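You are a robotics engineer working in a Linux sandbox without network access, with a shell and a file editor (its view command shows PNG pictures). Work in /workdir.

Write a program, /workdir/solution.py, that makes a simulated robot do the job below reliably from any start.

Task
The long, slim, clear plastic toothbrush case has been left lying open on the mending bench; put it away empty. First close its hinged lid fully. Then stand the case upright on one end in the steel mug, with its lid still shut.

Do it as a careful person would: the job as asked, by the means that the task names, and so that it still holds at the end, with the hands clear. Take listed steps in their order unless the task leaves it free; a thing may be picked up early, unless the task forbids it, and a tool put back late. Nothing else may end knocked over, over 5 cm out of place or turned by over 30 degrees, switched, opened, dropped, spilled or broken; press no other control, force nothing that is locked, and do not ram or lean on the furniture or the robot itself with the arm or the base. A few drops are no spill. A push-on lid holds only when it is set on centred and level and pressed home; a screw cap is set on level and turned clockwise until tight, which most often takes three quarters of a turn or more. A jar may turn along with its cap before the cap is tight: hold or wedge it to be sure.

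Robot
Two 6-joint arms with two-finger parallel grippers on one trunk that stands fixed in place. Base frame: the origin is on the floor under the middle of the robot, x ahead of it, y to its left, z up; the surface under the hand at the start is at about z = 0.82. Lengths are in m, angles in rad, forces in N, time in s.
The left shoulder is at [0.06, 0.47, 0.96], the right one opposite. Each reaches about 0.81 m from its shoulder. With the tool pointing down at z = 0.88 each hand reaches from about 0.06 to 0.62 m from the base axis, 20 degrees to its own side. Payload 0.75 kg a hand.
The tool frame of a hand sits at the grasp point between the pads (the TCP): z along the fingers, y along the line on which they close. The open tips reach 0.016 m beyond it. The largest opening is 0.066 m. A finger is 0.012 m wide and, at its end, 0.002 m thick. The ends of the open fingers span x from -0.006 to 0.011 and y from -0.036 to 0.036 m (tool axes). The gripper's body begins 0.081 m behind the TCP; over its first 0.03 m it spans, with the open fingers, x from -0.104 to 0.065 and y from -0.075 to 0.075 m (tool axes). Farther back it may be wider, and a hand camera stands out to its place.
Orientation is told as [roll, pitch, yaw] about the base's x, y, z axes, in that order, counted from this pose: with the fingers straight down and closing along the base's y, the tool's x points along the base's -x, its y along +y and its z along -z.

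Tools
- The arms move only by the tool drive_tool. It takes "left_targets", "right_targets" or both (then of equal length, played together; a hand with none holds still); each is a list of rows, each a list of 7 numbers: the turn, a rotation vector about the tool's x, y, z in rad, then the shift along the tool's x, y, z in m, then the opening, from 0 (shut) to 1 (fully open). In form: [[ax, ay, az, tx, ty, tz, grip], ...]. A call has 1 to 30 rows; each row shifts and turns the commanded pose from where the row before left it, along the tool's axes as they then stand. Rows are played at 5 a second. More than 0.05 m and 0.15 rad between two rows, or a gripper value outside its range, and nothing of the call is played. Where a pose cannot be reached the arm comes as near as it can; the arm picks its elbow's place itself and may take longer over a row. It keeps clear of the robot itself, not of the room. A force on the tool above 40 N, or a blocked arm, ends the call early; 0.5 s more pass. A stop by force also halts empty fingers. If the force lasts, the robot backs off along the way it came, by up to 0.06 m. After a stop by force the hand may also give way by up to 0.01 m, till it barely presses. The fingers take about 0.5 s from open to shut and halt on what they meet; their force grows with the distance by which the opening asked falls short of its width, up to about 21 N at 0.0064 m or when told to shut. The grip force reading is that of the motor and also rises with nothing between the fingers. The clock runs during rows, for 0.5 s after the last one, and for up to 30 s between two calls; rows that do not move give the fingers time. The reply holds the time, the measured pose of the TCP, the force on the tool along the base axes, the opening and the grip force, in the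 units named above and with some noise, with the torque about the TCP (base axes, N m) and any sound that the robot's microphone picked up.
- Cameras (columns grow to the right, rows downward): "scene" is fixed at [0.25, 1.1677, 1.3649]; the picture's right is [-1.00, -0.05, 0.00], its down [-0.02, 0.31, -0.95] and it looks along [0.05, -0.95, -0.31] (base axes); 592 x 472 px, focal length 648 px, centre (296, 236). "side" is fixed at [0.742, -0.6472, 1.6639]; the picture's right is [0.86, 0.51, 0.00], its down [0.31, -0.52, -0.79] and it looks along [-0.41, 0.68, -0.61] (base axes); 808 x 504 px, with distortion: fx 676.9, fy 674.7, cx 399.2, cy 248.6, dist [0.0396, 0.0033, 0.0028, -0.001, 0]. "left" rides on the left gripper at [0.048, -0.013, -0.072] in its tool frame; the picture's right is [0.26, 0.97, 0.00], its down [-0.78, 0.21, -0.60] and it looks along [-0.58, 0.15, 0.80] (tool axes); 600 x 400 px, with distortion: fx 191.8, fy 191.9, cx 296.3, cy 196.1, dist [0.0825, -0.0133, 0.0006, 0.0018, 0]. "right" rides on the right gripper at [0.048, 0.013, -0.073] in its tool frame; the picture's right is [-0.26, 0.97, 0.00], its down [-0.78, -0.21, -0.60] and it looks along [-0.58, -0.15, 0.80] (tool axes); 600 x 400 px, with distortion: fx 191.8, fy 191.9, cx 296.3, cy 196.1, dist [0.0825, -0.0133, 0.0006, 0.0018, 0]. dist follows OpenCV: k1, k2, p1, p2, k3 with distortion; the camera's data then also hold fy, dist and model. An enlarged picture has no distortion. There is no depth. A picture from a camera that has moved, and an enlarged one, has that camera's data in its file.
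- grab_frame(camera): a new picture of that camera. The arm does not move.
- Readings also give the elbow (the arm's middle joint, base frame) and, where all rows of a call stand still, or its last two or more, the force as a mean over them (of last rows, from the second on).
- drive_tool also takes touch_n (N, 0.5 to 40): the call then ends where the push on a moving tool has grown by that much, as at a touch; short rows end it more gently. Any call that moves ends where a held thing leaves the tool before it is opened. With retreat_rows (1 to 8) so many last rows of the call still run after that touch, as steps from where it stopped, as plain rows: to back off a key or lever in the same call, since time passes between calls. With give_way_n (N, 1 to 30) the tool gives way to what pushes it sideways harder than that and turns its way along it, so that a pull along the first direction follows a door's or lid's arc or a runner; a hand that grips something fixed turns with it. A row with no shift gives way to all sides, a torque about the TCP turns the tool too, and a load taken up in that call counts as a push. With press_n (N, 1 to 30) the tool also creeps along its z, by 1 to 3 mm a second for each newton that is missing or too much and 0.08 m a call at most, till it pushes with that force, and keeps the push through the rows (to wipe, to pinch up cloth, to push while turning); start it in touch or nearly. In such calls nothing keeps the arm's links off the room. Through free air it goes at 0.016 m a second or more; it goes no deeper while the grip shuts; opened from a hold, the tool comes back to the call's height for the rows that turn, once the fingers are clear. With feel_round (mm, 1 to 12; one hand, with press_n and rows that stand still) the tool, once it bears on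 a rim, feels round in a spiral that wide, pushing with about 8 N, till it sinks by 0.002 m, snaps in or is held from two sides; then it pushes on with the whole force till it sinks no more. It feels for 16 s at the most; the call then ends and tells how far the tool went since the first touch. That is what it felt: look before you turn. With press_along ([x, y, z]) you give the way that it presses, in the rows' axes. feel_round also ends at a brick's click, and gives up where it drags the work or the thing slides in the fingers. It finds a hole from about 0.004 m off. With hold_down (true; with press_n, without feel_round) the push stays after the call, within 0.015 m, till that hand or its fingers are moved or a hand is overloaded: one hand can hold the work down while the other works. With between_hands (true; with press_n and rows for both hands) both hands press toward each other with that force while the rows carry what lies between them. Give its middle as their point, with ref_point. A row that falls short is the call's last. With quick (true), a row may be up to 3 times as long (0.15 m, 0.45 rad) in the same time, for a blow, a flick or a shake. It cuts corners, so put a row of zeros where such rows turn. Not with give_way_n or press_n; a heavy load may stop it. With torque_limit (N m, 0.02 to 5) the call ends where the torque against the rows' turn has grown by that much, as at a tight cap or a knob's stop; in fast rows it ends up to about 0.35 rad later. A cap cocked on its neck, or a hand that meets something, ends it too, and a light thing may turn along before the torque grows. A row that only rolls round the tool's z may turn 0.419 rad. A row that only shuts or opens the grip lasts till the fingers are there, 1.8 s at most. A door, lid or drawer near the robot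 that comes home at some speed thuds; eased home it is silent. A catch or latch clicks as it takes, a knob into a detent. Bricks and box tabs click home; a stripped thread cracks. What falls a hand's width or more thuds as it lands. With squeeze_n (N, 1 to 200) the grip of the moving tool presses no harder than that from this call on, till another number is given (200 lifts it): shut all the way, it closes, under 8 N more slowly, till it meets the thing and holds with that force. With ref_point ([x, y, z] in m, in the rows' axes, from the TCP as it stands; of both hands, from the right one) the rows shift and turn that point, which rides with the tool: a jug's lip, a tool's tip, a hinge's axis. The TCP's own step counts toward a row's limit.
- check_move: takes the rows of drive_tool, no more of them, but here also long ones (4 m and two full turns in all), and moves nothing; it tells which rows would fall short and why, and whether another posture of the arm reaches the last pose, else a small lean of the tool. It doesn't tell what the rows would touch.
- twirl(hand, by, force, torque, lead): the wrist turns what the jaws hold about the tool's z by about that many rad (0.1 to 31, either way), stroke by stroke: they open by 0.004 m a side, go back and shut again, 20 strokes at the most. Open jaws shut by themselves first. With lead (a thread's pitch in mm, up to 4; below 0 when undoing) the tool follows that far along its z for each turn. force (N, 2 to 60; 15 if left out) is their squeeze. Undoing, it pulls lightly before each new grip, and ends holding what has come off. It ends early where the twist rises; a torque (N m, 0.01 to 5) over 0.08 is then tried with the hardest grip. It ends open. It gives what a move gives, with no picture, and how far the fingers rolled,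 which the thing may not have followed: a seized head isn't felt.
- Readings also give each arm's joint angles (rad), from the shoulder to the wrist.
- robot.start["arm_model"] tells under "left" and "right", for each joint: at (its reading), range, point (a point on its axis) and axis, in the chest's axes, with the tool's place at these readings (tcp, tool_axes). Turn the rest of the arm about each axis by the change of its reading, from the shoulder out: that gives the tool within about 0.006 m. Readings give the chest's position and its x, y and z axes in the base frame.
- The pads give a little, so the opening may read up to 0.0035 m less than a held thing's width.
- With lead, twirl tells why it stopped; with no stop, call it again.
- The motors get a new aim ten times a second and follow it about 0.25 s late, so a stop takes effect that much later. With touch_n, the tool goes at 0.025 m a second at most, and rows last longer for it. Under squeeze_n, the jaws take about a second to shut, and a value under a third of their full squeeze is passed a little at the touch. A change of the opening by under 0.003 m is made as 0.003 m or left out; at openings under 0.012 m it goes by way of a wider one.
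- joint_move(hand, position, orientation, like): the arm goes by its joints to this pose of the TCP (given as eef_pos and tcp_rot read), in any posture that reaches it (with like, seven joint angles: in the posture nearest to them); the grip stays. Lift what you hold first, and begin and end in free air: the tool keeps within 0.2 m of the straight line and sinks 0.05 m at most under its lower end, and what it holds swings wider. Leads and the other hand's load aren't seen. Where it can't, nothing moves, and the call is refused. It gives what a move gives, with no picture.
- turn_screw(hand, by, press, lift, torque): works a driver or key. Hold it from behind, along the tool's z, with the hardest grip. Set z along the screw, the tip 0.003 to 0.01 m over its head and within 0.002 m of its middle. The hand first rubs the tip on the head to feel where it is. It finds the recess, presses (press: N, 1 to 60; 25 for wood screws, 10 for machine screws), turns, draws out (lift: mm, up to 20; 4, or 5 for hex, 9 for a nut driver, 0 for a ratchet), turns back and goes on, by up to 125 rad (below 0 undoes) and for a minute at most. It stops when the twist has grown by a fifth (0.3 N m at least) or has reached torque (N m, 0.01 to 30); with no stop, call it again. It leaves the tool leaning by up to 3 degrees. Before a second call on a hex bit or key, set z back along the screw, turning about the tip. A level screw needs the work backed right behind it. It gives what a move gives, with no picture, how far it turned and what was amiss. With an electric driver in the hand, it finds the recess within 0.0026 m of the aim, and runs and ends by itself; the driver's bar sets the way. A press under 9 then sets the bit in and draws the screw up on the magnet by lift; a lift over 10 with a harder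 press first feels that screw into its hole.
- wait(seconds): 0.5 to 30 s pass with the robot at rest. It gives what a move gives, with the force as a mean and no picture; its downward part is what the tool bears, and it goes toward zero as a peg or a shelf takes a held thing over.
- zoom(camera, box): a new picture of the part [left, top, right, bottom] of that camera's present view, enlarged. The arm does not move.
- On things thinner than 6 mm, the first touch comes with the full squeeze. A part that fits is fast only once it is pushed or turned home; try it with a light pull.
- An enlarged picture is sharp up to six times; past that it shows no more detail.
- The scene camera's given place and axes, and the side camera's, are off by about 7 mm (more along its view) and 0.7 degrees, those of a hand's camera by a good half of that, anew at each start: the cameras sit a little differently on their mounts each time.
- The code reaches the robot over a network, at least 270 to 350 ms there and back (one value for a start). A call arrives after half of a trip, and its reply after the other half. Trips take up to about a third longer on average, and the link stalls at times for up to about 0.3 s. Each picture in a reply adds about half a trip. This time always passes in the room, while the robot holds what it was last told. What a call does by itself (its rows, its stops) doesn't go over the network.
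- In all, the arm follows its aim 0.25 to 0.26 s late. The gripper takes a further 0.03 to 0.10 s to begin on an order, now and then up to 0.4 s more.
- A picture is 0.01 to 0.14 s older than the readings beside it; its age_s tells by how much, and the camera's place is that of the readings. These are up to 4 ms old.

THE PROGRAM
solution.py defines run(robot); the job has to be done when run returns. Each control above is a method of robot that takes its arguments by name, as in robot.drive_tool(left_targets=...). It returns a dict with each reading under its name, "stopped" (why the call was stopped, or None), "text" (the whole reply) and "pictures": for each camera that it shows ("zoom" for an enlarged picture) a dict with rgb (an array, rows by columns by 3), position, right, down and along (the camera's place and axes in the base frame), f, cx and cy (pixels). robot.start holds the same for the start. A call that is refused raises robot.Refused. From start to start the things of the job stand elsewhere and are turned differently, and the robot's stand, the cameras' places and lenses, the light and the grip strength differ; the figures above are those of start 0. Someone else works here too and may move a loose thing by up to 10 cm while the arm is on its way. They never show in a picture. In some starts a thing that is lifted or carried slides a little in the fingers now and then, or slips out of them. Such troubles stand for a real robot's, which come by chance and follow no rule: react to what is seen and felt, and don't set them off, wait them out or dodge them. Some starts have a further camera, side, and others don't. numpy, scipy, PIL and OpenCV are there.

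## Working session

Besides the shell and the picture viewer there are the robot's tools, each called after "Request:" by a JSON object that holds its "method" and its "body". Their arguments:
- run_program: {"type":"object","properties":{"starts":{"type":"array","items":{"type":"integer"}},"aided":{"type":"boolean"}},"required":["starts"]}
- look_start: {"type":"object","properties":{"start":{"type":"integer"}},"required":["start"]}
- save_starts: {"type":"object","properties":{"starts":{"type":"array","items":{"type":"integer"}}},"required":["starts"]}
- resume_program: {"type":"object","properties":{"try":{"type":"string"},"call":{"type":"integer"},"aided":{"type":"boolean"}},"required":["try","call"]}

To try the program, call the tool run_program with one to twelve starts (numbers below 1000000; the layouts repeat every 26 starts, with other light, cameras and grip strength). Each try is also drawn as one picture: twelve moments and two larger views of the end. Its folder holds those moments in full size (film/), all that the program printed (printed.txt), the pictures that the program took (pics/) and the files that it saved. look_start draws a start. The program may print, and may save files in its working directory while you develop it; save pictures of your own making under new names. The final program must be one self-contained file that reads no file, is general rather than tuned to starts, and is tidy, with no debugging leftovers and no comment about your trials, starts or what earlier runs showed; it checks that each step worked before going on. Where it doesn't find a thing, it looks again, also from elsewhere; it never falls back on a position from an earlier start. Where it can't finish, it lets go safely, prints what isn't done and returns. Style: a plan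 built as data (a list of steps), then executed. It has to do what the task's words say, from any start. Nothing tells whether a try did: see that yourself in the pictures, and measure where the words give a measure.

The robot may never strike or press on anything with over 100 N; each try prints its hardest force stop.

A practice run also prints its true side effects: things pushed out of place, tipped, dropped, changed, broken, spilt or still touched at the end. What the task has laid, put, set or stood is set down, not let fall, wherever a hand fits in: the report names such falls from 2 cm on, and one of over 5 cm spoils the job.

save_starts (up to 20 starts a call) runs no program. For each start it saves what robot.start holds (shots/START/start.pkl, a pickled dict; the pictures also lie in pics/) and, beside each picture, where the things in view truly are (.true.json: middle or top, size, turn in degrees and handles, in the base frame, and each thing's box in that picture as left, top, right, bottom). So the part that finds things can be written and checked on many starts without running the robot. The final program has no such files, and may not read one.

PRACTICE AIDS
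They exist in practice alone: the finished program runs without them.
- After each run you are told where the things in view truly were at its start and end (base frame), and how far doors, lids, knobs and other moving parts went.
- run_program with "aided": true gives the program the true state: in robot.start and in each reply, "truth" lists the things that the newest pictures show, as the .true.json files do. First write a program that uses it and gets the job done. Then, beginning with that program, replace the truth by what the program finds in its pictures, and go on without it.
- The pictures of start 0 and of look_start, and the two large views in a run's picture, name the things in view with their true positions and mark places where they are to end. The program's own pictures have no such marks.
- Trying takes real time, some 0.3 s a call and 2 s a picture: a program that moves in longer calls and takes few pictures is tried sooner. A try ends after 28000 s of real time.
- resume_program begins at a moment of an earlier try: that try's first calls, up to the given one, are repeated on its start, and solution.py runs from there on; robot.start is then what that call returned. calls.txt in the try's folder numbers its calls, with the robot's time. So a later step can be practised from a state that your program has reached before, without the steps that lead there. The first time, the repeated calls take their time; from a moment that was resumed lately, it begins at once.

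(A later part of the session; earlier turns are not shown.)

View /workdir/v/a.png

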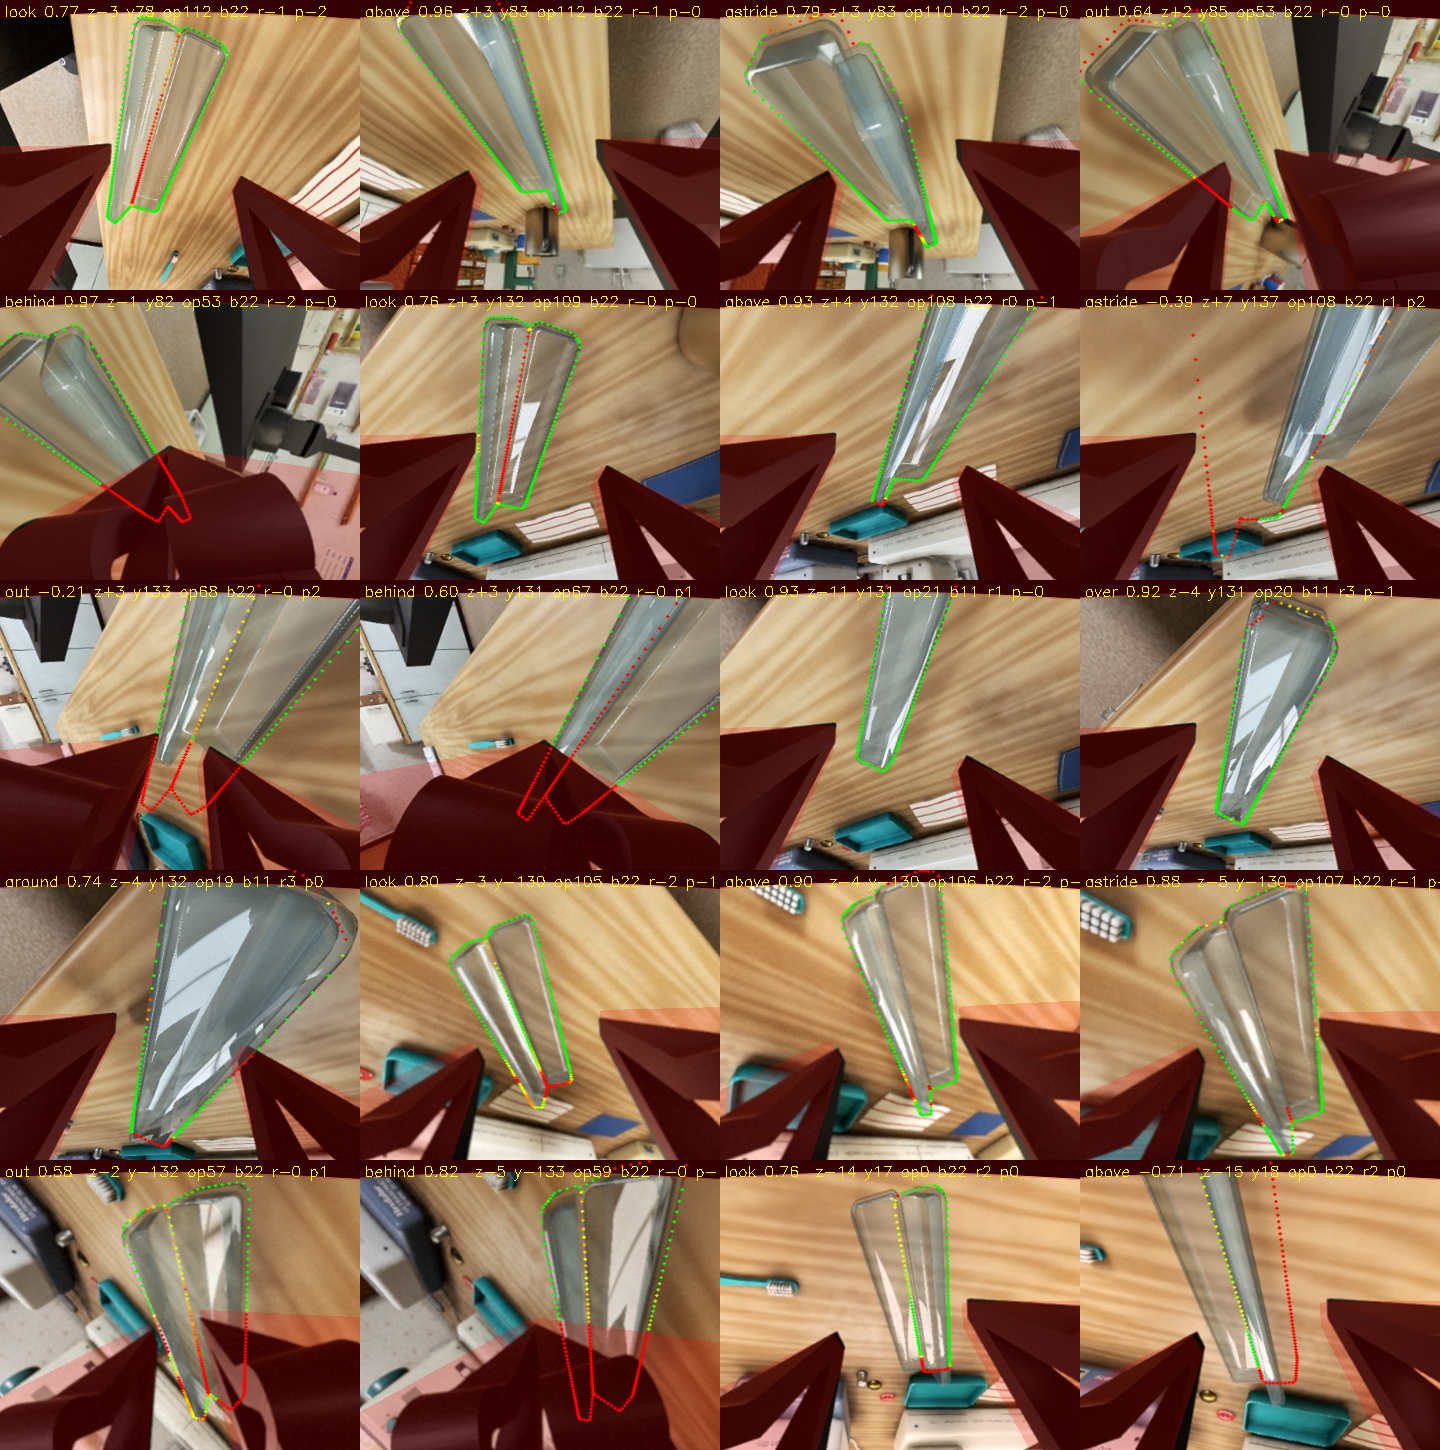

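```bash
cd /workdir; ls; cat src/a_geom.py src/b_arm.py
```

```text
camerr.py
chk.py
last.sh
lg.py
mont.py
old
pics
runs
shots
solution.py
src
start0
summ.py
t.py
tplan.py
tv.py
v
"""Close the toothbrush case and stand it in the steel mug.

The lid is pinched and folded forward while the tray bears on the bench, then
pressed home with the fingertips. The shut case is gripped across its width,
turned upright and lowered into the mug under the eye of the hand camera.
"""
from collections import namedtuple
from dataclasses import dataclass, replace
from itertools import product

import cv2
import numpy as np
from scipy import ndimage, optimize
from scipy.spatial.transform import Rotation

TABLE = 0.82
LENGTH, WIDTH, TRAY, LID = 0.194, 0.036, 0.022, 0.011
MUG_RADIUS, MUG_HEIGHT, MUG_FLOOR, MUG_HANDLE = 0.035, 0.088, 0.007, 0.081
TIP, JAWS = 0.016, 0.066
BACK_LIMIT = 0.61

DEG = np.pi / 180
UP = np.array([0.0, 0.0, 1.0])
TOOL_DOWN = np.diag([-1.0, 1.0, -1.0])


class Setback(Exception):
    """A step did not have the effect that it should have."""


# ---------------------------------------------------------------- geometry

def about(axis, angle):
    """Rotation matrices about coordinate axis 0, 1 or 2."""
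    i, j = (axis + 1) % 3, (axis + 2) % 3
    matrix = np.zeros(np.shape(angle) + (3, 3))
    matrix[..., axis, axis] = 1
    matrix[..., i, i] = matrix[..., j, j] = np.cos(angle)
    matrix[..., j, i] = np.sin(angle)
    matrix[..., i, j] = -np.sin(angle)
    return matrix


def rx(angle):
    return about(0, angle)


def ry(angle):
    return about(1, angle)


def rz(angle):
    return about(2, angle)


def turn(vector):
    return Rotation.from_rotvec(vector).as_matrix()


def wrap(angle):
    return (angle + np.pi) % (2 * np.pi) - np.pi


def norm(vectors):
    return np.linalg.norm(vectors, axis=-1)


class Pose:
    """A rigid frame, or an array of them: position p and rotation R."""

    def __init__(self, p=(0, 0, 0), R=np.eye(3)):
        self.p, self.R = np.asarray(p, float), np.asarray(R, float)

    @staticmethod
    def stack(poses):
        return Pose([pose.p for pose in poses], [pose.R for pose in poses])

    def __getitem__(self, index):
        return Pose(self.p[index], self.R[index])

    def __matmul__(self, other):
        return Pose(self.p + (self.R @ other.p[..., None])[..., 0], self.R @ other.R)

    def __add__(self, shift):
        return Pose(self.p + shift, self.R)

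    def inverse(self):
        return Pose(-self.p @ self.R, self.R.T)

    def place(self, points):
        return self.p[..., None, :] + points @ np.swapaxes(self.R, -1, -2)

    def towards(self, other, step, angle=0.09):
        """Evenly spaced frames after this one, up to and with the other."""
        swing = Rotation.from_matrix(other.R @ self.R.T).as_rotvec()
        count = int(np.ceil(max(1, norm(other.p - self.p) / step, norm(swing) / angle)))
        share = np.arange(1, count + 1)[:, None] / count
        return Pose(self.p + share * (other.p - self.p), turn(share * swing) @ self.R)


class Kinematics:
    """Closed-form kinematics of one arm, with the elbow up and the wrist bent down."""

    JOINTS = [0, 1, 3, 4, 5, 6]
    FLANGE = np.array([[0.0, 0, 1], [0, 1, 0], [-1, 0, 0]])

    def __init__(self, model, chest):
        points, at = np.array(model["point"]) + chest, model["at"]
        self.side = np.sign(model["axis"][0][2])
        self.shoulder = points[1]
        outward = rz(self.side * at[0])[:, 0]
        upper, fore = points[3] - points[1], points[5] - points[3]
        self.upper, self.fore = norm(upper), norm(fore)
        self.hand = norm(np.array(model["tcp"]) + chest - points[5])
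        self.upper_zero = np.arctan2(upper[2], upper @ outward) + at[1]
        self.fore_zero = np.arctan2(fore[2], fore @ outward) + at[1] + at[3]
        self.low, self.high = np.array(model["range"])[self.JOINTS].T + [[0.12], [-0.12]]
        self.low[4] = 0.2

    def forward(self, q):
        q = np.moveaxis(q, -1, 0)
        base = rz(self.side * q[0])
        upper = base @ ry(q[1] - self.upper_zero)
        fore = base @ ry(q[1] + q[2] - self.fore_zero)
        R = fore @ rx(self.side * q[3]) @ ry(q[4]) @ rx(self.side * q[5]) @ self.FLANGE
        wrist = self.shoulder + self.upper * upper[..., 0] + self.fore * fore[..., 0]
        return Pose(wrist + self.hand * R[..., 2], R)

    def wrist(self, pose):
        """The wrist's place as seen from the shoulder."""
        return pose.p - self.hand * pose.R[..., 2] - self.shoulder

    def inverse(self, pose):
        wrist = self.wrist(pose)
        a, b = self.upper, self.fore
        span = np.clip(norm(wrist), 0.1, a + b - 1e-4)
        yaw = np.arctan2(wrist[..., 1], wrist[..., 0])
        rise = np.arctan2(wrist[..., 2], norm(wrist[..., :2]))
        upper = rise + np.arccos((a * a + span * span - b * b) / (2 * a * span))
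        fore = rise - np.arccos((b * b + span * span - a * a) / (2 * b * span))
        M = np.swapaxes(rz(yaw) @ ry(-fore), -1, -2) @ pose.R @ self.FLANGE.T
        lift = self.upper_zero - upper
        return np.stack([self.side * yaw, lift, self.fore_zero - lift - fore,
                         self.side * np.arctan2(M[..., 1, 0], -M[..., 2, 0]),
                         np.arccos(np.clip(M[..., 0, 0], -1, 1)),
                         self.side * np.arctan2(M[..., 0, 1], M[..., 0, 2])], -1)

    def strain(self, poses, spare=0.0):
        """How near a run of poses comes to the arm's limits; infinite beyond them."""
        stretch = self.upper + self.fore - 0.008 - norm(self.wrist(poses)).max()
        if stretch < spare:
            return np.inf
        q = self.inverse(poses).reshape(-1, 6)
        room = min((q - self.low).min(), (self.high - q).min())
        if room < 5 * spare or np.abs(np.diff(q, axis=0)).max(initial=0) > 2:
            return np.inf
        return np.exp(-stretch / 0.025) + np.exp(-room / 0.25)


# ---------------------------------------------------------------- the arms

class Arm:
    """One arm. It aims past each goal by what gravity and joint friction take away."""

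    def __init__(self, robot, name):
        self.robot, self.name, self.reading = robot, name, robot.start
        self.kin = Kinematics(robot.start["arm_model"][name], np.array(robot.start["chest position"]))
        self.grip, self.heard = 1.0, ""
        self.restart(self.joints)

    @property
    def joints(self):
        return np.array(self.reading[self.name + "_joint angles"])[Kinematics.JOINTS]

    @property
    def pose(self):
        angles = self.reading[self.name + "_tcp_rot"]
        return Pose(self.reading[self.name + "_eef_pos"],
                    Rotation.from_euler("xyz", angles).as_matrix() @ TOOL_DOWN)

    @property
    def target(self):
        return self.kin.forward(self.goal)

    @property
    def lag(self):
        return self.pose.p - self.target.p

    @property
    def opening(self):
        return self.reading[self.name + "_grip_width"]

    def losses(self, q):
        """The joints' sag and the half width of their friction bands."""
        lever = norm(self.kin.wrist(self.kin.forward(q))[:2])
        return (np.array([0, 0.004 - 0.055 * lever, -0.0065, 0, 0, 0]),
                np.array([0.0035, 0.007 + 0.02 * lever, 0.009, 0.004, 0.005, 0.004]))

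    def restart(self, aim):
        self.aim, self.goal = aim, self.joints
        sag, band = self.losses(self.goal)
        self.slack = np.clip((aim - self.goal - sag) / band, -1, 1)

    def jump(self, pose):
        """Go by the joints, which also makes the commanded pose known exactly."""
        q = self.kin.inverse(pose)
        angles = Rotation.from_matrix(pose.R @ TOOL_DOWN).as_euler("xyz")
        self.reading = self.robot.joint_move(hand=self.name, position=pose.p.tolist(),
                                             orientation=angles.tolist(), like=np.insert(q, 2, 0).tolist())
        self.restart(q)

    def follow(self, path, **options):
        """Play a path of joint angles, one row for each."""
        rows, last = [], self.kin.forward(self.aim)
        for q in path:
            self.slack = np.clip(self.slack + (q - self.goal) / 0.002, -1, 1)
            sag, band = self.losses(q)
            self.goal, self.aim = q, q + sag + band * self.slack
            for pose in last.towards(self.kin.forward(self.aim), 0.048, 0.145):
                step, last = last.inverse() @ pose, pose
                rows.append([*Rotation.from_matrix(step.R).as_rotvec().tolist(), *step.p.tolist(), self.grip])
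        for first in range(0, len(rows), 30):
            self.reading = self.robot.drive_tool(**{self.name + "_targets": rows[first:first + 30]}, **options)
            text = self.reading["text"]
            self.heard += " ".join(line for line in text.splitlines() if line.startswith("heard"))
            if self.reading["stopped"] or "out of reach" in text:
                reason = self.reading["stopped"] or "a pose was out of reach"
                self.restart(self.joints)
                if "now the measured one" not in text:
                    self.jump(self.pose)
                raise Setback(reason)

    def line(self, *poses, step=0.02):
        """Go through these poses in straight lines."""
        legs, last = [], self.target
        for pose in poses:
            legs += list(last.towards(pose, step))
            last = pose
        legs = Pose.stack(legs)
        if not np.isfinite(self.kin.strain(legs, -0.004)):
            raise Setback("a pose is out of reach")
        self.follow(self.kin.inverse(legs))

        self.grip = opening / JAWS
        self.follow([self.goal])
```

```bash
cd /workdir; cat src/c_case.py src/d_plan.py
```

```text
# ---------------------------------------------------------------- pictures

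def grid(*axes):
    return np.array(list(product(*axes)), float)


def blur(image, sigma):
    return cv2.GaussianBlur(image.astype(np.float32), (0, 0), sigma)


def ramp(value, low, high):
    return np.clip((value - low) / (high - low), 0, 1)


class View:
    """A picture, freed of distortion, with its camera and what each pixel says about the wood.

    Its tint is a mix of the colour channels in which the wood's grain cancels,
    so that clear plastic stands out as a step above the bench's level.
    """

    def __init__(self, picture, arm=None):
        self.camera = Pose(picture["position"], np.column_stack([picture[k] for k in ("right", "down", "along")]))
        self.focal, self.centre = picture["f"], np.array([picture["cx"], picture["cy"]])
        rgb, seen = picture["rgb"], np.full(picture["rgb"].shape[:2], 255, np.uint8)
        if picture.get("dist") is not None:
            lens = np.array([[self.focal, 0, self.centre[0]], [0, picture["fy"], self.centre[1]], [0, 0, 1]])
            plain = np.array([[self.focal, 0, self.centre[0]], [0, self.focal, self.centre[1]], [0, 0, 1]])
            rgb, seen = (cv2.undistort(image, lens, np.array(picture["dist"]), None, plain) for image in (rgb, seen))
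        for side in (-1, 1) if arm else ():
            finger = np.vstack([grid((-0.006, 0.006), (0.001, 0.003), [TIP]),
                                grid((-0.012, 0.024), (0.001, 0.05), [-0.058])]) + [0, arm.opening / 2, 0]
            outline = cv2.convexHull(self.project(arm.pose.place(finger * [1, side, 1])).astype(np.int32))
            cv2.fillConvexPoly(seen, outline, 0)
        self.seen = cv2.erode(seen, np.ones((3, 3), np.uint8)) == 255
        logs = np.log(blur(rgb, 0.8) + 8)
        self.light = logs[..., 1]
        self.tint, level = self.against_wood(logs)
        self.wood = ((1 - ramp(self.tint, 0.04, 0.09)) * self.seen).astype(np.float32)
        self.clear = (ramp(self.tint, 0.04, 0.09) * ramp(self.light - level, -1.3, -0.9) * self.seen).astype(np.float32)

    def against_wood(self, logs):
        red, green, blue = np.moveaxis(logs, -1, 0)
        rows, columns = np.indices(red.shape)
        rays = np.dstack([columns - self.centre[0], rows - self.centre[1], np.full(red.shape, self.focal)])
        rays = rays @ self.camera.R.T
        ahead = self.camera.p[0] + rays[..., 0] * (TABLE - self.camera.p[2]) / np.minimum(rays[..., 2], -1e-3)
        wood = self.seen & (red - blue > 0.2) & (red > np.log(60)) & (ahead > 0.28) & (ahead < 0.6) & (rays[..., 2] < 0)
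        if wood.sum() < 500:
            return np.ones_like(red), 5.0
        tint = green - red / 0.65
        wood &= tint < np.percentile(tint[wood], 40) + 0.12
        inner = cv2.erode(wood.astype(np.uint8), np.ones((9, 9), np.uint8)) > 0
        if inner.sum() > 500:
            grain_red, grain_green = ((channel - blur(channel, 3))[inner] for channel in (red, green))
            tint = green - red / np.clip(grain_red @ grain_green / (grain_green @ grain_green), 0.5, 0.8)
        level = usual = np.percentile(tint[wood], 45)
        for slack in (0.07, 0.05, 0.04):
            weight = (self.seen & (np.abs(tint - level + 0.04) < slack + 0.04) & (red - blue > 0.15)).astype(np.float32)
            sums = [cv2.resize(blur(cv2.resize(image, None, fx=0.25, fy=0.25, interpolation=cv2.INTER_AREA), 6),
                               red.shape[::-1]) for image in (weight * (tint - usual), weight)]
            level = usual + sums[0] / (sums[1] + 0.01)
        return (tint - level).astype(np.float32), np.median(green[wood])

    def project(self, points):
        local = (points - self.camera.p) @ self.camera.R
        return self.centre + self.focal * local[..., :2] / np.maximum(local[..., 2:], 0.005)

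    def sample(self, image, pixels):
        return ndimage.map_coordinates(image, np.moveaxis(pixels[..., ::-1], -1, 0), np.float32, order=1)

    def from_above(self, image, xs, ys, z):
        """The image as it falls on a level grid at height z."""
        points = np.stack(np.broadcast_arrays(xs[:, None], ys[None, :], z), -1)
        return self.sample(image, self.project(points))


# ---------------------------------------------------------------- the case

def rounded_box(height):
    quarter = np.array([[LENGTH / 2, WIDTH / 2 - 0.005], [LENGTH / 2 - 0.0015, WIDTH / 2 - 0.0015],
                        [LENGTH / 2 - 0.005, WIDTH / 2]])
    return np.array([[*(corner * signs), z] for corner in quarter for signs in grid((-1, 1), (-1, 1))
                     for z in (0, height)])


@dataclass(frozen=True)
class Case:
    """The case on the bench. Its frame lies under the middle of its lower part, with the hinge towards +y.

    The lower part is the tray, or the lid if the case has tipped over; the other part is the flap.
    """

    x: float
    y: float
    yaw: float
    opening: float
    bottom: float = TRAY
    z: float = TABLE
    roll: float = 0.0
    pitch: float = 0.0

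    @property
    def flap(self):
        return TRAY + LID - self.bottom

    @property
    def frame(self):
        return Pose([self.x, self.y, self.z], rz(self.yaw))

    def at(self, frame):
        return replace(self, x=frame.p[0], y=frame.p[1], z=frame.p[2], yaw=np.arctan2(frame.R[1, 0], frame.R[0, 0]))

    def parts(self):
        """The frames of the lower part and the flap, as they appear to a camera that is read slightly askew."""
        lower = self.frame @ Pose(R=rx(self.roll) @ ry(self.pitch))
        return [lower, lower @ Pose([0, WIDTH / 2, self.bottom], rx(-self.opening)) @ Pose([0, -WIDTH / 2, 0])]


def silhouette(view, frames, heights):
    """Points on the outline of some rounded boxes: their box, their place on it and the outward normal."""
    boxes = [rounded_box(height) for height in heights]
    corners = [view.project(frame.place(box)).astype(np.float32) for frame, box in zip(frames, boxes)]
    hulls = [cv2.convexHull(pixels, returnPoints=False)[:, 0] for pixels in corners]
    found = []
    for part, (box, pixels, hull) in enumerate(zip(boxes, corners, hulls)):
        for a, b in zip(hull, np.roll(hull, -1)):
            run = pixels[b] - pixels[a]
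            count = int(min(norm(run) / 2.5, norm(box[b] - box[a]) / 0.004) + 0.4)
            for share in (np.arange(count) + 0.5) / max(count, 1):
                found.append([part, *(box[a] + share * (box[b] - box[a])), *(run[::-1] * [1, -1] / norm(run))])
    found = np.array(found).reshape(-1, 6)
    parts = found[:, 0].astype(int)
    pixels = view.project(Pose.stack(frames)[parts].place(found[:, None, 1:4])[:, 0])
    outer = [all(cv2.pointPolygonTest(corners[other][hulls[other]], pixel.tolist(), True) < 0.3 * (other - part)
                 for other in range(len(frames)) if other != part) for part, pixel in zip(parts, pixels)]
    return parts[outer], found[outer, 1:4], found[outer, 4:]


def nearest_steps(view, pixels, normals, reach):
    """How far out along each normal the tint steps down to bare wood, and how clearly it does."""
    offsets = np.arange(-reach - 4, reach + 4.1, 0.5)
    lines = pixels[:, None] + offsets[:, None] * normals[:, None]
    tint, seen, clear = (view.sample(image, lines) for image in (view.tint, view.seen, view.clear))
    tint = np.minimum(tint, 0.7)
    fall = tint[:, 6:-10] - tint[:, 10:-6]
    peak = fall >= ndimage.maximum_filter1d(fall, 5, axis=1)
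    bare = 1 - ramp(np.minimum(tint[:, 13:-3], tint[:, 16:]), 0.05, 0.25)
    worth = ramp(fall, 0.01, 0.06) * peak * bare * seen[:, 12:-4] * clear[:, 5:-11]
    best = (worth * (1 - 0.4 * (offsets[8:-8] / reach) ** 2)).argmax(1)
    return offsets[8:-8][best], worth[np.arange(len(best)), best]


def fit_outline(view, frames_of, heights, start, spread, reaches):
    """Move a model onto the outline of the clear plastic. Gives its numbers and the share of outline that agrees."""
    start, spread = np.asarray(start, float), np.asarray(spread, float)
    change = np.zeros(len(start))

    def pixels_of(change):
        frames = Pose.stack(frames_of(start + change * spread))[part]
        return view.project(frames.place(points[:, None])[:, 0])

    for reach in (*reaches, None):
        part, points, normals = silhouette(view, frames_of(start + change * spread), heights)
        if len(part) < 10:
            return start, 0.0
        pixels = pixels_of(change)
        offsets, worth = nearest_steps(view, pixels, normals, reach or 1.5)
        if reach is None or worth.sum() < 5:
            break
        goal, softness = (normals * pixels).sum(1) + offsets, max(1.0, reach / 5)
        for _ in range(4):
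            misses = (normals * pixels_of(change)).sum(1) - goal
            slopes = np.column_stack([(normals * pixels_of(change + 0.01 * unit)).sum(1) - goal - misses
                                      for unit in np.eye(len(start))]) / 0.01
            weights = 0.4 * worth / (softness ** 2 + misses ** 2)
            change = change - np.linalg.solve(slopes.T * weights @ slopes + np.eye(len(start)),
                                              slopes.T * weights @ misses + change)
    shown = view.sample(view.seen, pixels + 4 * normals) * view.sample(view.seen, pixels - 4 * normals) > 0.9
    on_wood = view.sample(view.wood, pixels - 2.5 * normals)
    agreement = (np.sqrt(worth) - 2 * on_wood)[shown].sum() / max(shown.sum(), 0.35 * len(part))
    return start + change * spread, agreement - 0.004 * change @ change


def fit_case(view, guess, slack, hinge=0.0):
    """The case near a guess that may be off by `slack` metres and, in its hinge, by `hinge` radians."""
    names = ("x", "y", "yaw", "opening", "z", "roll", "pitch")
    guess = replace(guess, pitch=0.0)
    away = guess.frame.p - view.camera.p
    spread = [slack, slack, 6 * slack, hinge, 0.004 + 0.03 * norm(away[:2]), 2.5 * DEG, 2.5 * DEG]
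    reach = np.clip(slack * view.focal / norm(away), 4, 30)

    def case_of(numbers):
        return replace(guess, **dict(zip(names, numbers)))

    numbers, agreement = fit_outline(view, lambda numbers: case_of(numbers).parts(), (guess.bottom, guess.flap),
                                     [getattr(guess, name) for name in names], spread,
                                     (reach, 0.7 * reach + 1, 0.3 * reach + 2, 3))
    return agreement, case_of(numbers)


CELL = 0.003
XS, YS = np.arange(0.12, 0.72, CELL), np.arange(-0.75, 0.75, CELL)


def streaks(view, count):
    """The likeliest places and directions of a long clear thing with wood on both sides."""
    clear, wood = (view.from_above(image, XS, YS, TABLE + 0.018) for image in (view.clear, view.wood))
    dx, dy = np.mgrid[-45:46, -45:46] * CELL
    scores, yaws = [], np.arange(0, 180, 7.5) * DEG
    for yaw in yaws:
        along, across = dx * np.cos(yaw) + dy * np.sin(yaw), dy * np.cos(yaw) - dx * np.sin(yaw)

        def mean(image, middle, half):
            patch = ((np.abs(along - middle[0]) < half[0]) & (np.abs(across - middle[1]) < half[1])).astype(np.float32)
            return cv2.filter2D(image, -1, patch / patch.sum(), borderType=cv2.BORDER_CONSTANT)

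        left, right = (np.maximum(mean(wood, (0, side * 0.031), (0.08, 0.004)) * 0.9,
                                  mean(wood, (0, side * 0.05), (0.08, 0.005))) for side in (-1, 1))
        ends = sum(mean(wood, (side * 0.12, 0), (0.008, 0.014)) for side in (-1, 1))
        core = mean(clear, (0, 0), (0.088, 0.012)) + 0.2 * mean(clear, (0, 0), (0.097, 0.024))
        scores.append(core ** 4 * (np.minimum(left, right) + 0.2 * (left + right) + 0.3 * ends))
    best, found = np.max(scores, 0) * ((XS > 0.22) & (XS < 0.62))[:, None], []
    for _ in range(count):
        i, j = np.unravel_index(best.argmax(), best.shape)
        if best[i, j] < 0.15:
            break
        found.append((XS[i], YS[j], yaws[np.argmax([score[i, j] for score in scores])]))
        best[np.hypot(XS[:, None] - XS[i], YS - YS[j]) < 0.05] = 0
    return found


POSTURES = [dict(opening=110 * DEG), dict(opening=55 * DEG), dict(opening=0.0),
            dict(opening=110 * DEG, bottom=LID, roll=-15 * DEG, z=TABLE + 0.005), dict(opening=55 * DEG, bottom=LID)]


def find_cases(view, postures, count):
    """Fit the case, in each of these postures and either way round, to the likeliest streaks; best first."""
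    fits = []
    for (x, y, yaw), posture, end in product(streaks(view, count), postures, (0, np.pi)):
        if posture["opening"] or not end:
            guess = Case(x, y, yaw + end, **posture)
            middle = np.mean([part.p for part in guess.parts()], 0)
            guess = replace(guess, x=2 * x - middle[0], y=2 * y - middle[1])
            fits.append(fit_case(view, guess, 0.02, min(posture["opening"], 12 * DEG)))
    return sorted(fits, key=lambda fit: -fit[0])


# ---------------------------------------------------------------- planning


FINGERS = np.array([[x, side * y, z] for side in (-1, 1) for x in (-0.01, 0.01)
                    for y, z in ((0.036, TIP), (0.05, -0.015), (0.065, -0.045))])
BODY = np.vstack([grid((-0.03, 0, 0.03), np.linspace(-0.075, 0.075, 5), (-0.081, -0.12)),
                  grid((-0.104, -0.07, 0.065), (-0.03, 0, 0.03), (-0.081, -0.12)),
                  grid((-0.04, 0.04), (-0.04, 0.04), (-0.16, -0.22))])
OUTLINE = grid(np.linspace(-LENGTH / 2, LENGTH / 2, 9), (-WIDTH / 2, WIDTH / 2), (0, TRAY + LID))

Hold = namedtuple("Hold", "pitch flip shift")


def reach_for(point, hold, roll=0.0):
    """The pose that brings the fingertips to a point of the case's frame."""
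    R = rx(roll) @ ry(hold.pitch) @ rz(hold.flip) @ TOOL_DOWN
    return Pose(np.add(point, [hold.shift, 0, 0]) - TIP * R[:, 2], R)


def backed(pose, distance):
    return pose + -distance * pose.R[:, 2]


def on_flap(case, hold, lean, along, off, lead=0.0, roll=None):
    """Fingertips `along` the flap and `off` its inner side, while it leans forward by `lean` degrees."""
    point = [0, WIDTH / 2 - lead, case.bottom] + rx(lean * DEG) @ [0, off, along]
    return reach_for(point, hold, (lean if roll is None else roll) * DEG)


def pinching(case, hold):
    """Above the standing flap, and astride it."""
    lean = np.clip(100 - case.opening / DEG, -10, 30)
    return [on_flap(case, hold, lean - 5, WIDTH + 0.02, case.flap / 2, roll=lean),
            on_flap(case, hold, lean, 0.016, case.flap / 2)]


LEAD = 0.015


def folding(case, hold):
    """Roll about the hinge. Drawing the case forward meanwhile keeps its lower part flat."""
    first = np.clip(100 - case.opening / DEG, -10, 30)
    return [on_flap(case, hold, first + share * (50 - first), 0.016, case.flap / 2, LEAD * share)
            + (0.007 * share - 0.004) * UP for share in np.linspace(0.15, 1, 6)]


def leaving(case, hold):
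    """Out from the half-shut flap, and up behind it."""
    return [on_flap(case, hold, 48, 0.05, case.flap / 2 + 0.0035, roll=50),
            on_flap(case, hold, 35, 0.05, case.flap + 0.014, roll=50)]


def sweeping(case, hold):
    """With the back of the shut fingers, along the flap's arc until it lies on its catch."""
    first = 90 - case.opening / DEG
    return [on_flap(case, hold, first, 0.024, case.flap + 0.014, roll=50)] + [
        on_flap(case, hold, first + share * (90 - first), 0.024, case.flap + 0.003, 0.006 * share, 50 - 20 * share)
        for share in np.linspace(0, 1, 6)]


def gripping(hold):
    """Above the shut case, and astride it."""
    grip = reach_for([0, 0, 0.009], hold)
    return [backed(grip, 0.045), grip]


def viewing(pose, point):
    """With the tool turned as in this pose, the place from which the camera sees all of a case at this point."""
    return Pose(point - pose.R @ [-0.04, 0, 0.11], pose.R)


def upright(mug, heading, height):
    """The case's frame with its +x end down, centred this high over the mug's floor."""
    R = rz(heading) @ ry(np.pi / 2)
    end = np.array([*mug, TABLE + MUG_FLOOR + height])
    return Pose(end - R @ [LENGTH / 2, 0, (TRAY + LID) / 2], R)


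HOVER = MUG_HEIGHT - MUG_FLOOR + 0.022


def standing(mug, heading, grip):
    """Over the mug, down in it, and drawn back from the standing case."""
    down = upright(mug, heading, 0) @ grip
    return [down + HOVER * UP, down + HOVER / 2 * UP, down + -0.01 * UP, backed(down, 0.08)]


class Planner:
    """Chooses arms, grips and paths that are in reach and keep clear of the bench and the mug."""

    def __init__(self, arms):
        self.arms, self.mug, self.bare = arms, None, None

    def near_mug(self, points, margin):
        low = points[..., 2] < TABLE + MUG_HEIGHT + margin
        return (low & (norm(points[..., :2] - self.mug) < MUG_HANDLE + margin)).any()

    def clear(self, poses, margin=0.01):
        body = poses.place(BODY)
        return (body[..., 2].min() > TABLE + 0.015 and body[..., 0].max() < BACK_LIMIT
                and not self.near_mug(body, margin) and not self.near_mug(poses.place(FINGERS), margin / 2))

    def effort(self, arm, poses, spare=0.008):
        strain = arm.kin.strain(poses, spare)
        return strain if np.isfinite(strain) and self.clear(poses) else np.inf

    def route(self, arm, pose, load=None):
        """A joint path to this pose, arched as much as it takes to pass over things."""
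        start, end = arm.goal, arm.kin.inverse(pose)
        share = np.linspace(0, 1, 61)[:, None]
        arch = np.sin(np.pi * share)
        blend = np.clip(1.3 * share - 0.15, 0, 1)
        best = None
        for rise, fold in sorted(product((0, 0.12, 0.25, 0.4, 0.6), (0, 0.3, 0.6)), key=sum):
            path = start + (blend if rise else share) * (end - start) + arch * [0, -rise - fold / 2, fold, 0, 0, 0]
            path = np.clip(path, arm.kin.low - 0.05, arm.kin.high + 0.05)
            poses = arm.kin.forward(path)
            points = poses.place(np.vstack([FINGERS, BODY] + ([] if load is None else [load.place(OUTLINE)])))
            gap = np.minimum(points[..., 2] - TABLE - 0.065, BACK_LIMIT - points[..., 0])
            gap = np.minimum(gap, np.maximum(points[..., 2] - TABLE - MUG_HEIGHT - 0.02,
                                             norm(points[..., :2] - self.mug) - MUG_HANDLE - 0.02)).min(1)
            allowed = np.minimum(0, np.minimum(gap[0] + 0.3 * share[:, 0], gap[-1] + 0.3 * (1 - share[:, 0])))
            breach = (allowed - gap).max()
            if best is None or breach < best[0]:
                best = breach, path
            if breach < 0.003:
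                break
        breach, path = best
        if breach > 0.03:
            raise Setback("there is no clear path")
        poses = arm.kin.forward(path)
        swing = Rotation.from_matrix(poses.R[1:] @ np.swapaxes(poses.R[:-1], 1, 2)).magnitude()
        rows = np.r_[0, np.cumsum(np.maximum(norm(np.diff(poses.p, axis=0)) / 0.03, swing / 0.11) + 1e-6)]
        marks = np.linspace(0, rows[-1], int(rows[-1]) + 2)[1:]
        return np.column_stack([np.interp(marks, rows, joint) for joint in path.T])

    def view(self, point, yaw, arms=None):
        """An arm and a pose to look at what lies at this point, along this direction if it can."""
        options = []
        for arm, twist, pitch, roll in product(arms or self.arms, np.arange(0, 360, 30), (-40, -25, -10, 5),
                                               (-30, -15, 0, 15, 30)):
            pose = viewing(Pose(R=rz(yaw + twist * DEG) @ rx(roll * DEG) @ ry(pitch * DEG) @ TOOL_DOWN), point)
            cost = self.effort(arm, pose) + 3 * abs(np.sin(twist * DEG)) + abs(roll) / 30 + abs(pitch + 10) / 60
            if np.isfinite(cost):
                options.append((cost + 0.15 * np.abs(arm.kin.inverse(pose) - arm.goal).max(), arm, pose))
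        return self.cheapest(options, "no arm can look there")

    @staticmethod
    def cheapest(options, complaint):
        options = [option for option in options if np.isfinite(option[0])]
        if not options:
            raise Setback(complaint)
        return min(options, key=lambda option: option[0])[1:]

    def heading(self, arm, grip, spare=0.012):
        """The best way to face the mug with the case held in this grip, and its cost."""
        outward = self.mug - arm.kin.shoulder[:2]
        headings = np.arctan2(outward[1], outward[0]) + np.pi + np.arange(-70, 71, 10) * DEG
        return min((self.effort(arm, Pose.stack(standing(self.mug, heading, grip)), spare), heading)
                   for heading in headings)

    def takers(self):
        """The grips in which some arm can stand the shut case in the mug."""
        options = []
        for arm, pitch, shift in product(self.arms, (10, 20, 30, 40), (-0.022, -0.03)):
            hold = Hold(-pitch * DEG, 0.0, shift)
            cost = self.heading(arm, gripping(hold)[1])[0] + abs(pitch - 30) / 25 + (shift > -0.025) * 0.3
            above, grip = gripping(hold)
            if np.isfinite(cost):
                options.append((cost, arm, hold, Pose.stack([above, grip, grip + 0.04 * UP])))
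        return options

    def taking(self, frame, takers):
        return [(cost + self.effort(arm, frame @ Pose(R=rz(end)) @ poses), arm, hold, end)
                for (cost, arm, hold, poses), end in product(takers, (0, np.pi))]

    def spots(self, case):
        """Frames on bare bench to which the case could be moved, the nearest first."""
        spots = []
        for x, y in grid(np.arange(0.30, 0.56, 0.03), case.y + np.arange(-0.36, 0.37, 0.04)):
            for swing in np.arange(-165, 166, 15) * DEG:
                spots.append((4 * np.hypot(x - case.x, y - case.y) + 0.5 * abs(swing), x, y, swing))
        for cost, x, y, swing in sorted(spots):
            frame = Pose([x, y, case.z], rz(case.yaw + swing))
            room = frame.place(OUTLINE * [1.1, 2, 1])
            if self.bare(room) and not self.near_mug(room, 0.02):
                yield 1.5 + cost, frame

    def ferry(self, arm, case, spot, grip):
        """The cost of carrying the case low over the bench to a spot."""
        frames = (case.frame + LIFT * UP).towards(spot + LIFT * UP, 0.03, 0.2)
        if self.near_mug(frames.place(OUTLINE * [1, 2, 1]), -0.01):
            return np.inf
        return self.effort(arm, frames @ grip, 0.004)

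    def closing(self, case):
        """The arm and hold for closing the lid, and the spot to which the case must go first, if any."""
        takers, holds = self.takers(), []
        for arm, pitch, flip, shift in product(self.arms, range(-40, 41, 10), (0, np.pi), (0, -0.04, 0.04)):
            hold = Hold(pitch * DEG, flip, shift)
            pinch = pinching(case, hold)
            cost = (self.effort(arm, case.frame @ Pose.stack(pinch)) + (pitch / 25) ** 2 + 10 * abs(shift)
                    + 0.1 * abs(arm.kin.inverse(case.frame @ pinch[1])[5]))
            if np.isfinite(cost):
                half = replace(case, opening=55 * DEG)
                later = [pose + [0, -LEAD, 0] for pose in leaving(half, hold) + sweeping(half, hold)]
                holds.append((cost, arm, hold, pinch[1], Pose.stack(folding(case, hold) + later)))
        best = (np.inf,)
        for detour, spot in [(0, None), *self.spots(case)] if holds else []:
            if detour + min(hold[0] for hold in holds) > best[0]:
                break
            frame, relay = spot or case.frame, None
            for cost, arm, hold, grip, poses in holds:
                if cost + detour < best[0]:
                    cost += detour + self.effort(arm, frame @ poses)
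                    if cost < best[0] and spot:
                        cost += self.ferry(arm, case, spot, grip)
                    if cost < best[0]:
                        if relay is None:
                            shut = frame @ Pose([0, -LEAD, 0])
                            relay = min([3.0] + [option[0] for option in self.taking(shut, takers)])
                        best = min(best, (cost + relay, arm, hold, spot), key=lambda option: option[0])
        return self.cheapest([best], "no arm can close the lid")

    def relaying(self, case, takers):
        """The arm, hold and spot for moving the shut case to where it can be taken to the mug."""
        holds = []
        for arm, pitch, flip, shift in product(self.arms, range(-40, 41, 10), (0, np.pi), (0, -0.04, 0.04)):
            hold = Hold(pitch * DEG, flip, shift)
            cost = self.effort(arm, case.frame @ Pose.stack(gripping(hold))) + (pitch / 30) ** 2 + 10 * abs(shift)
            if np.isfinite(cost):
                holds.append((cost, arm, hold))
        holds.sort(key=lambda option: option[0])
        best = (np.inf,)
        for detour, spot in self.spots(case) if holds and takers else []:
            if detour + holds[0][0] > best[0]:
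                break
            detour += min(option[0] for option in self.taking(spot, takers))
            for cost, arm, hold in holds:
                if cost + detour < best[0]:
                    cost += detour + self.ferry(arm, case, spot, gripping(hold)[1])
                    best = min(best, (cost, arm, hold, spot), key=lambda option: option[0])
        return self.cheapest([best], "the case cannot be brought within reach of the mug")


LIFT = 0.03
```

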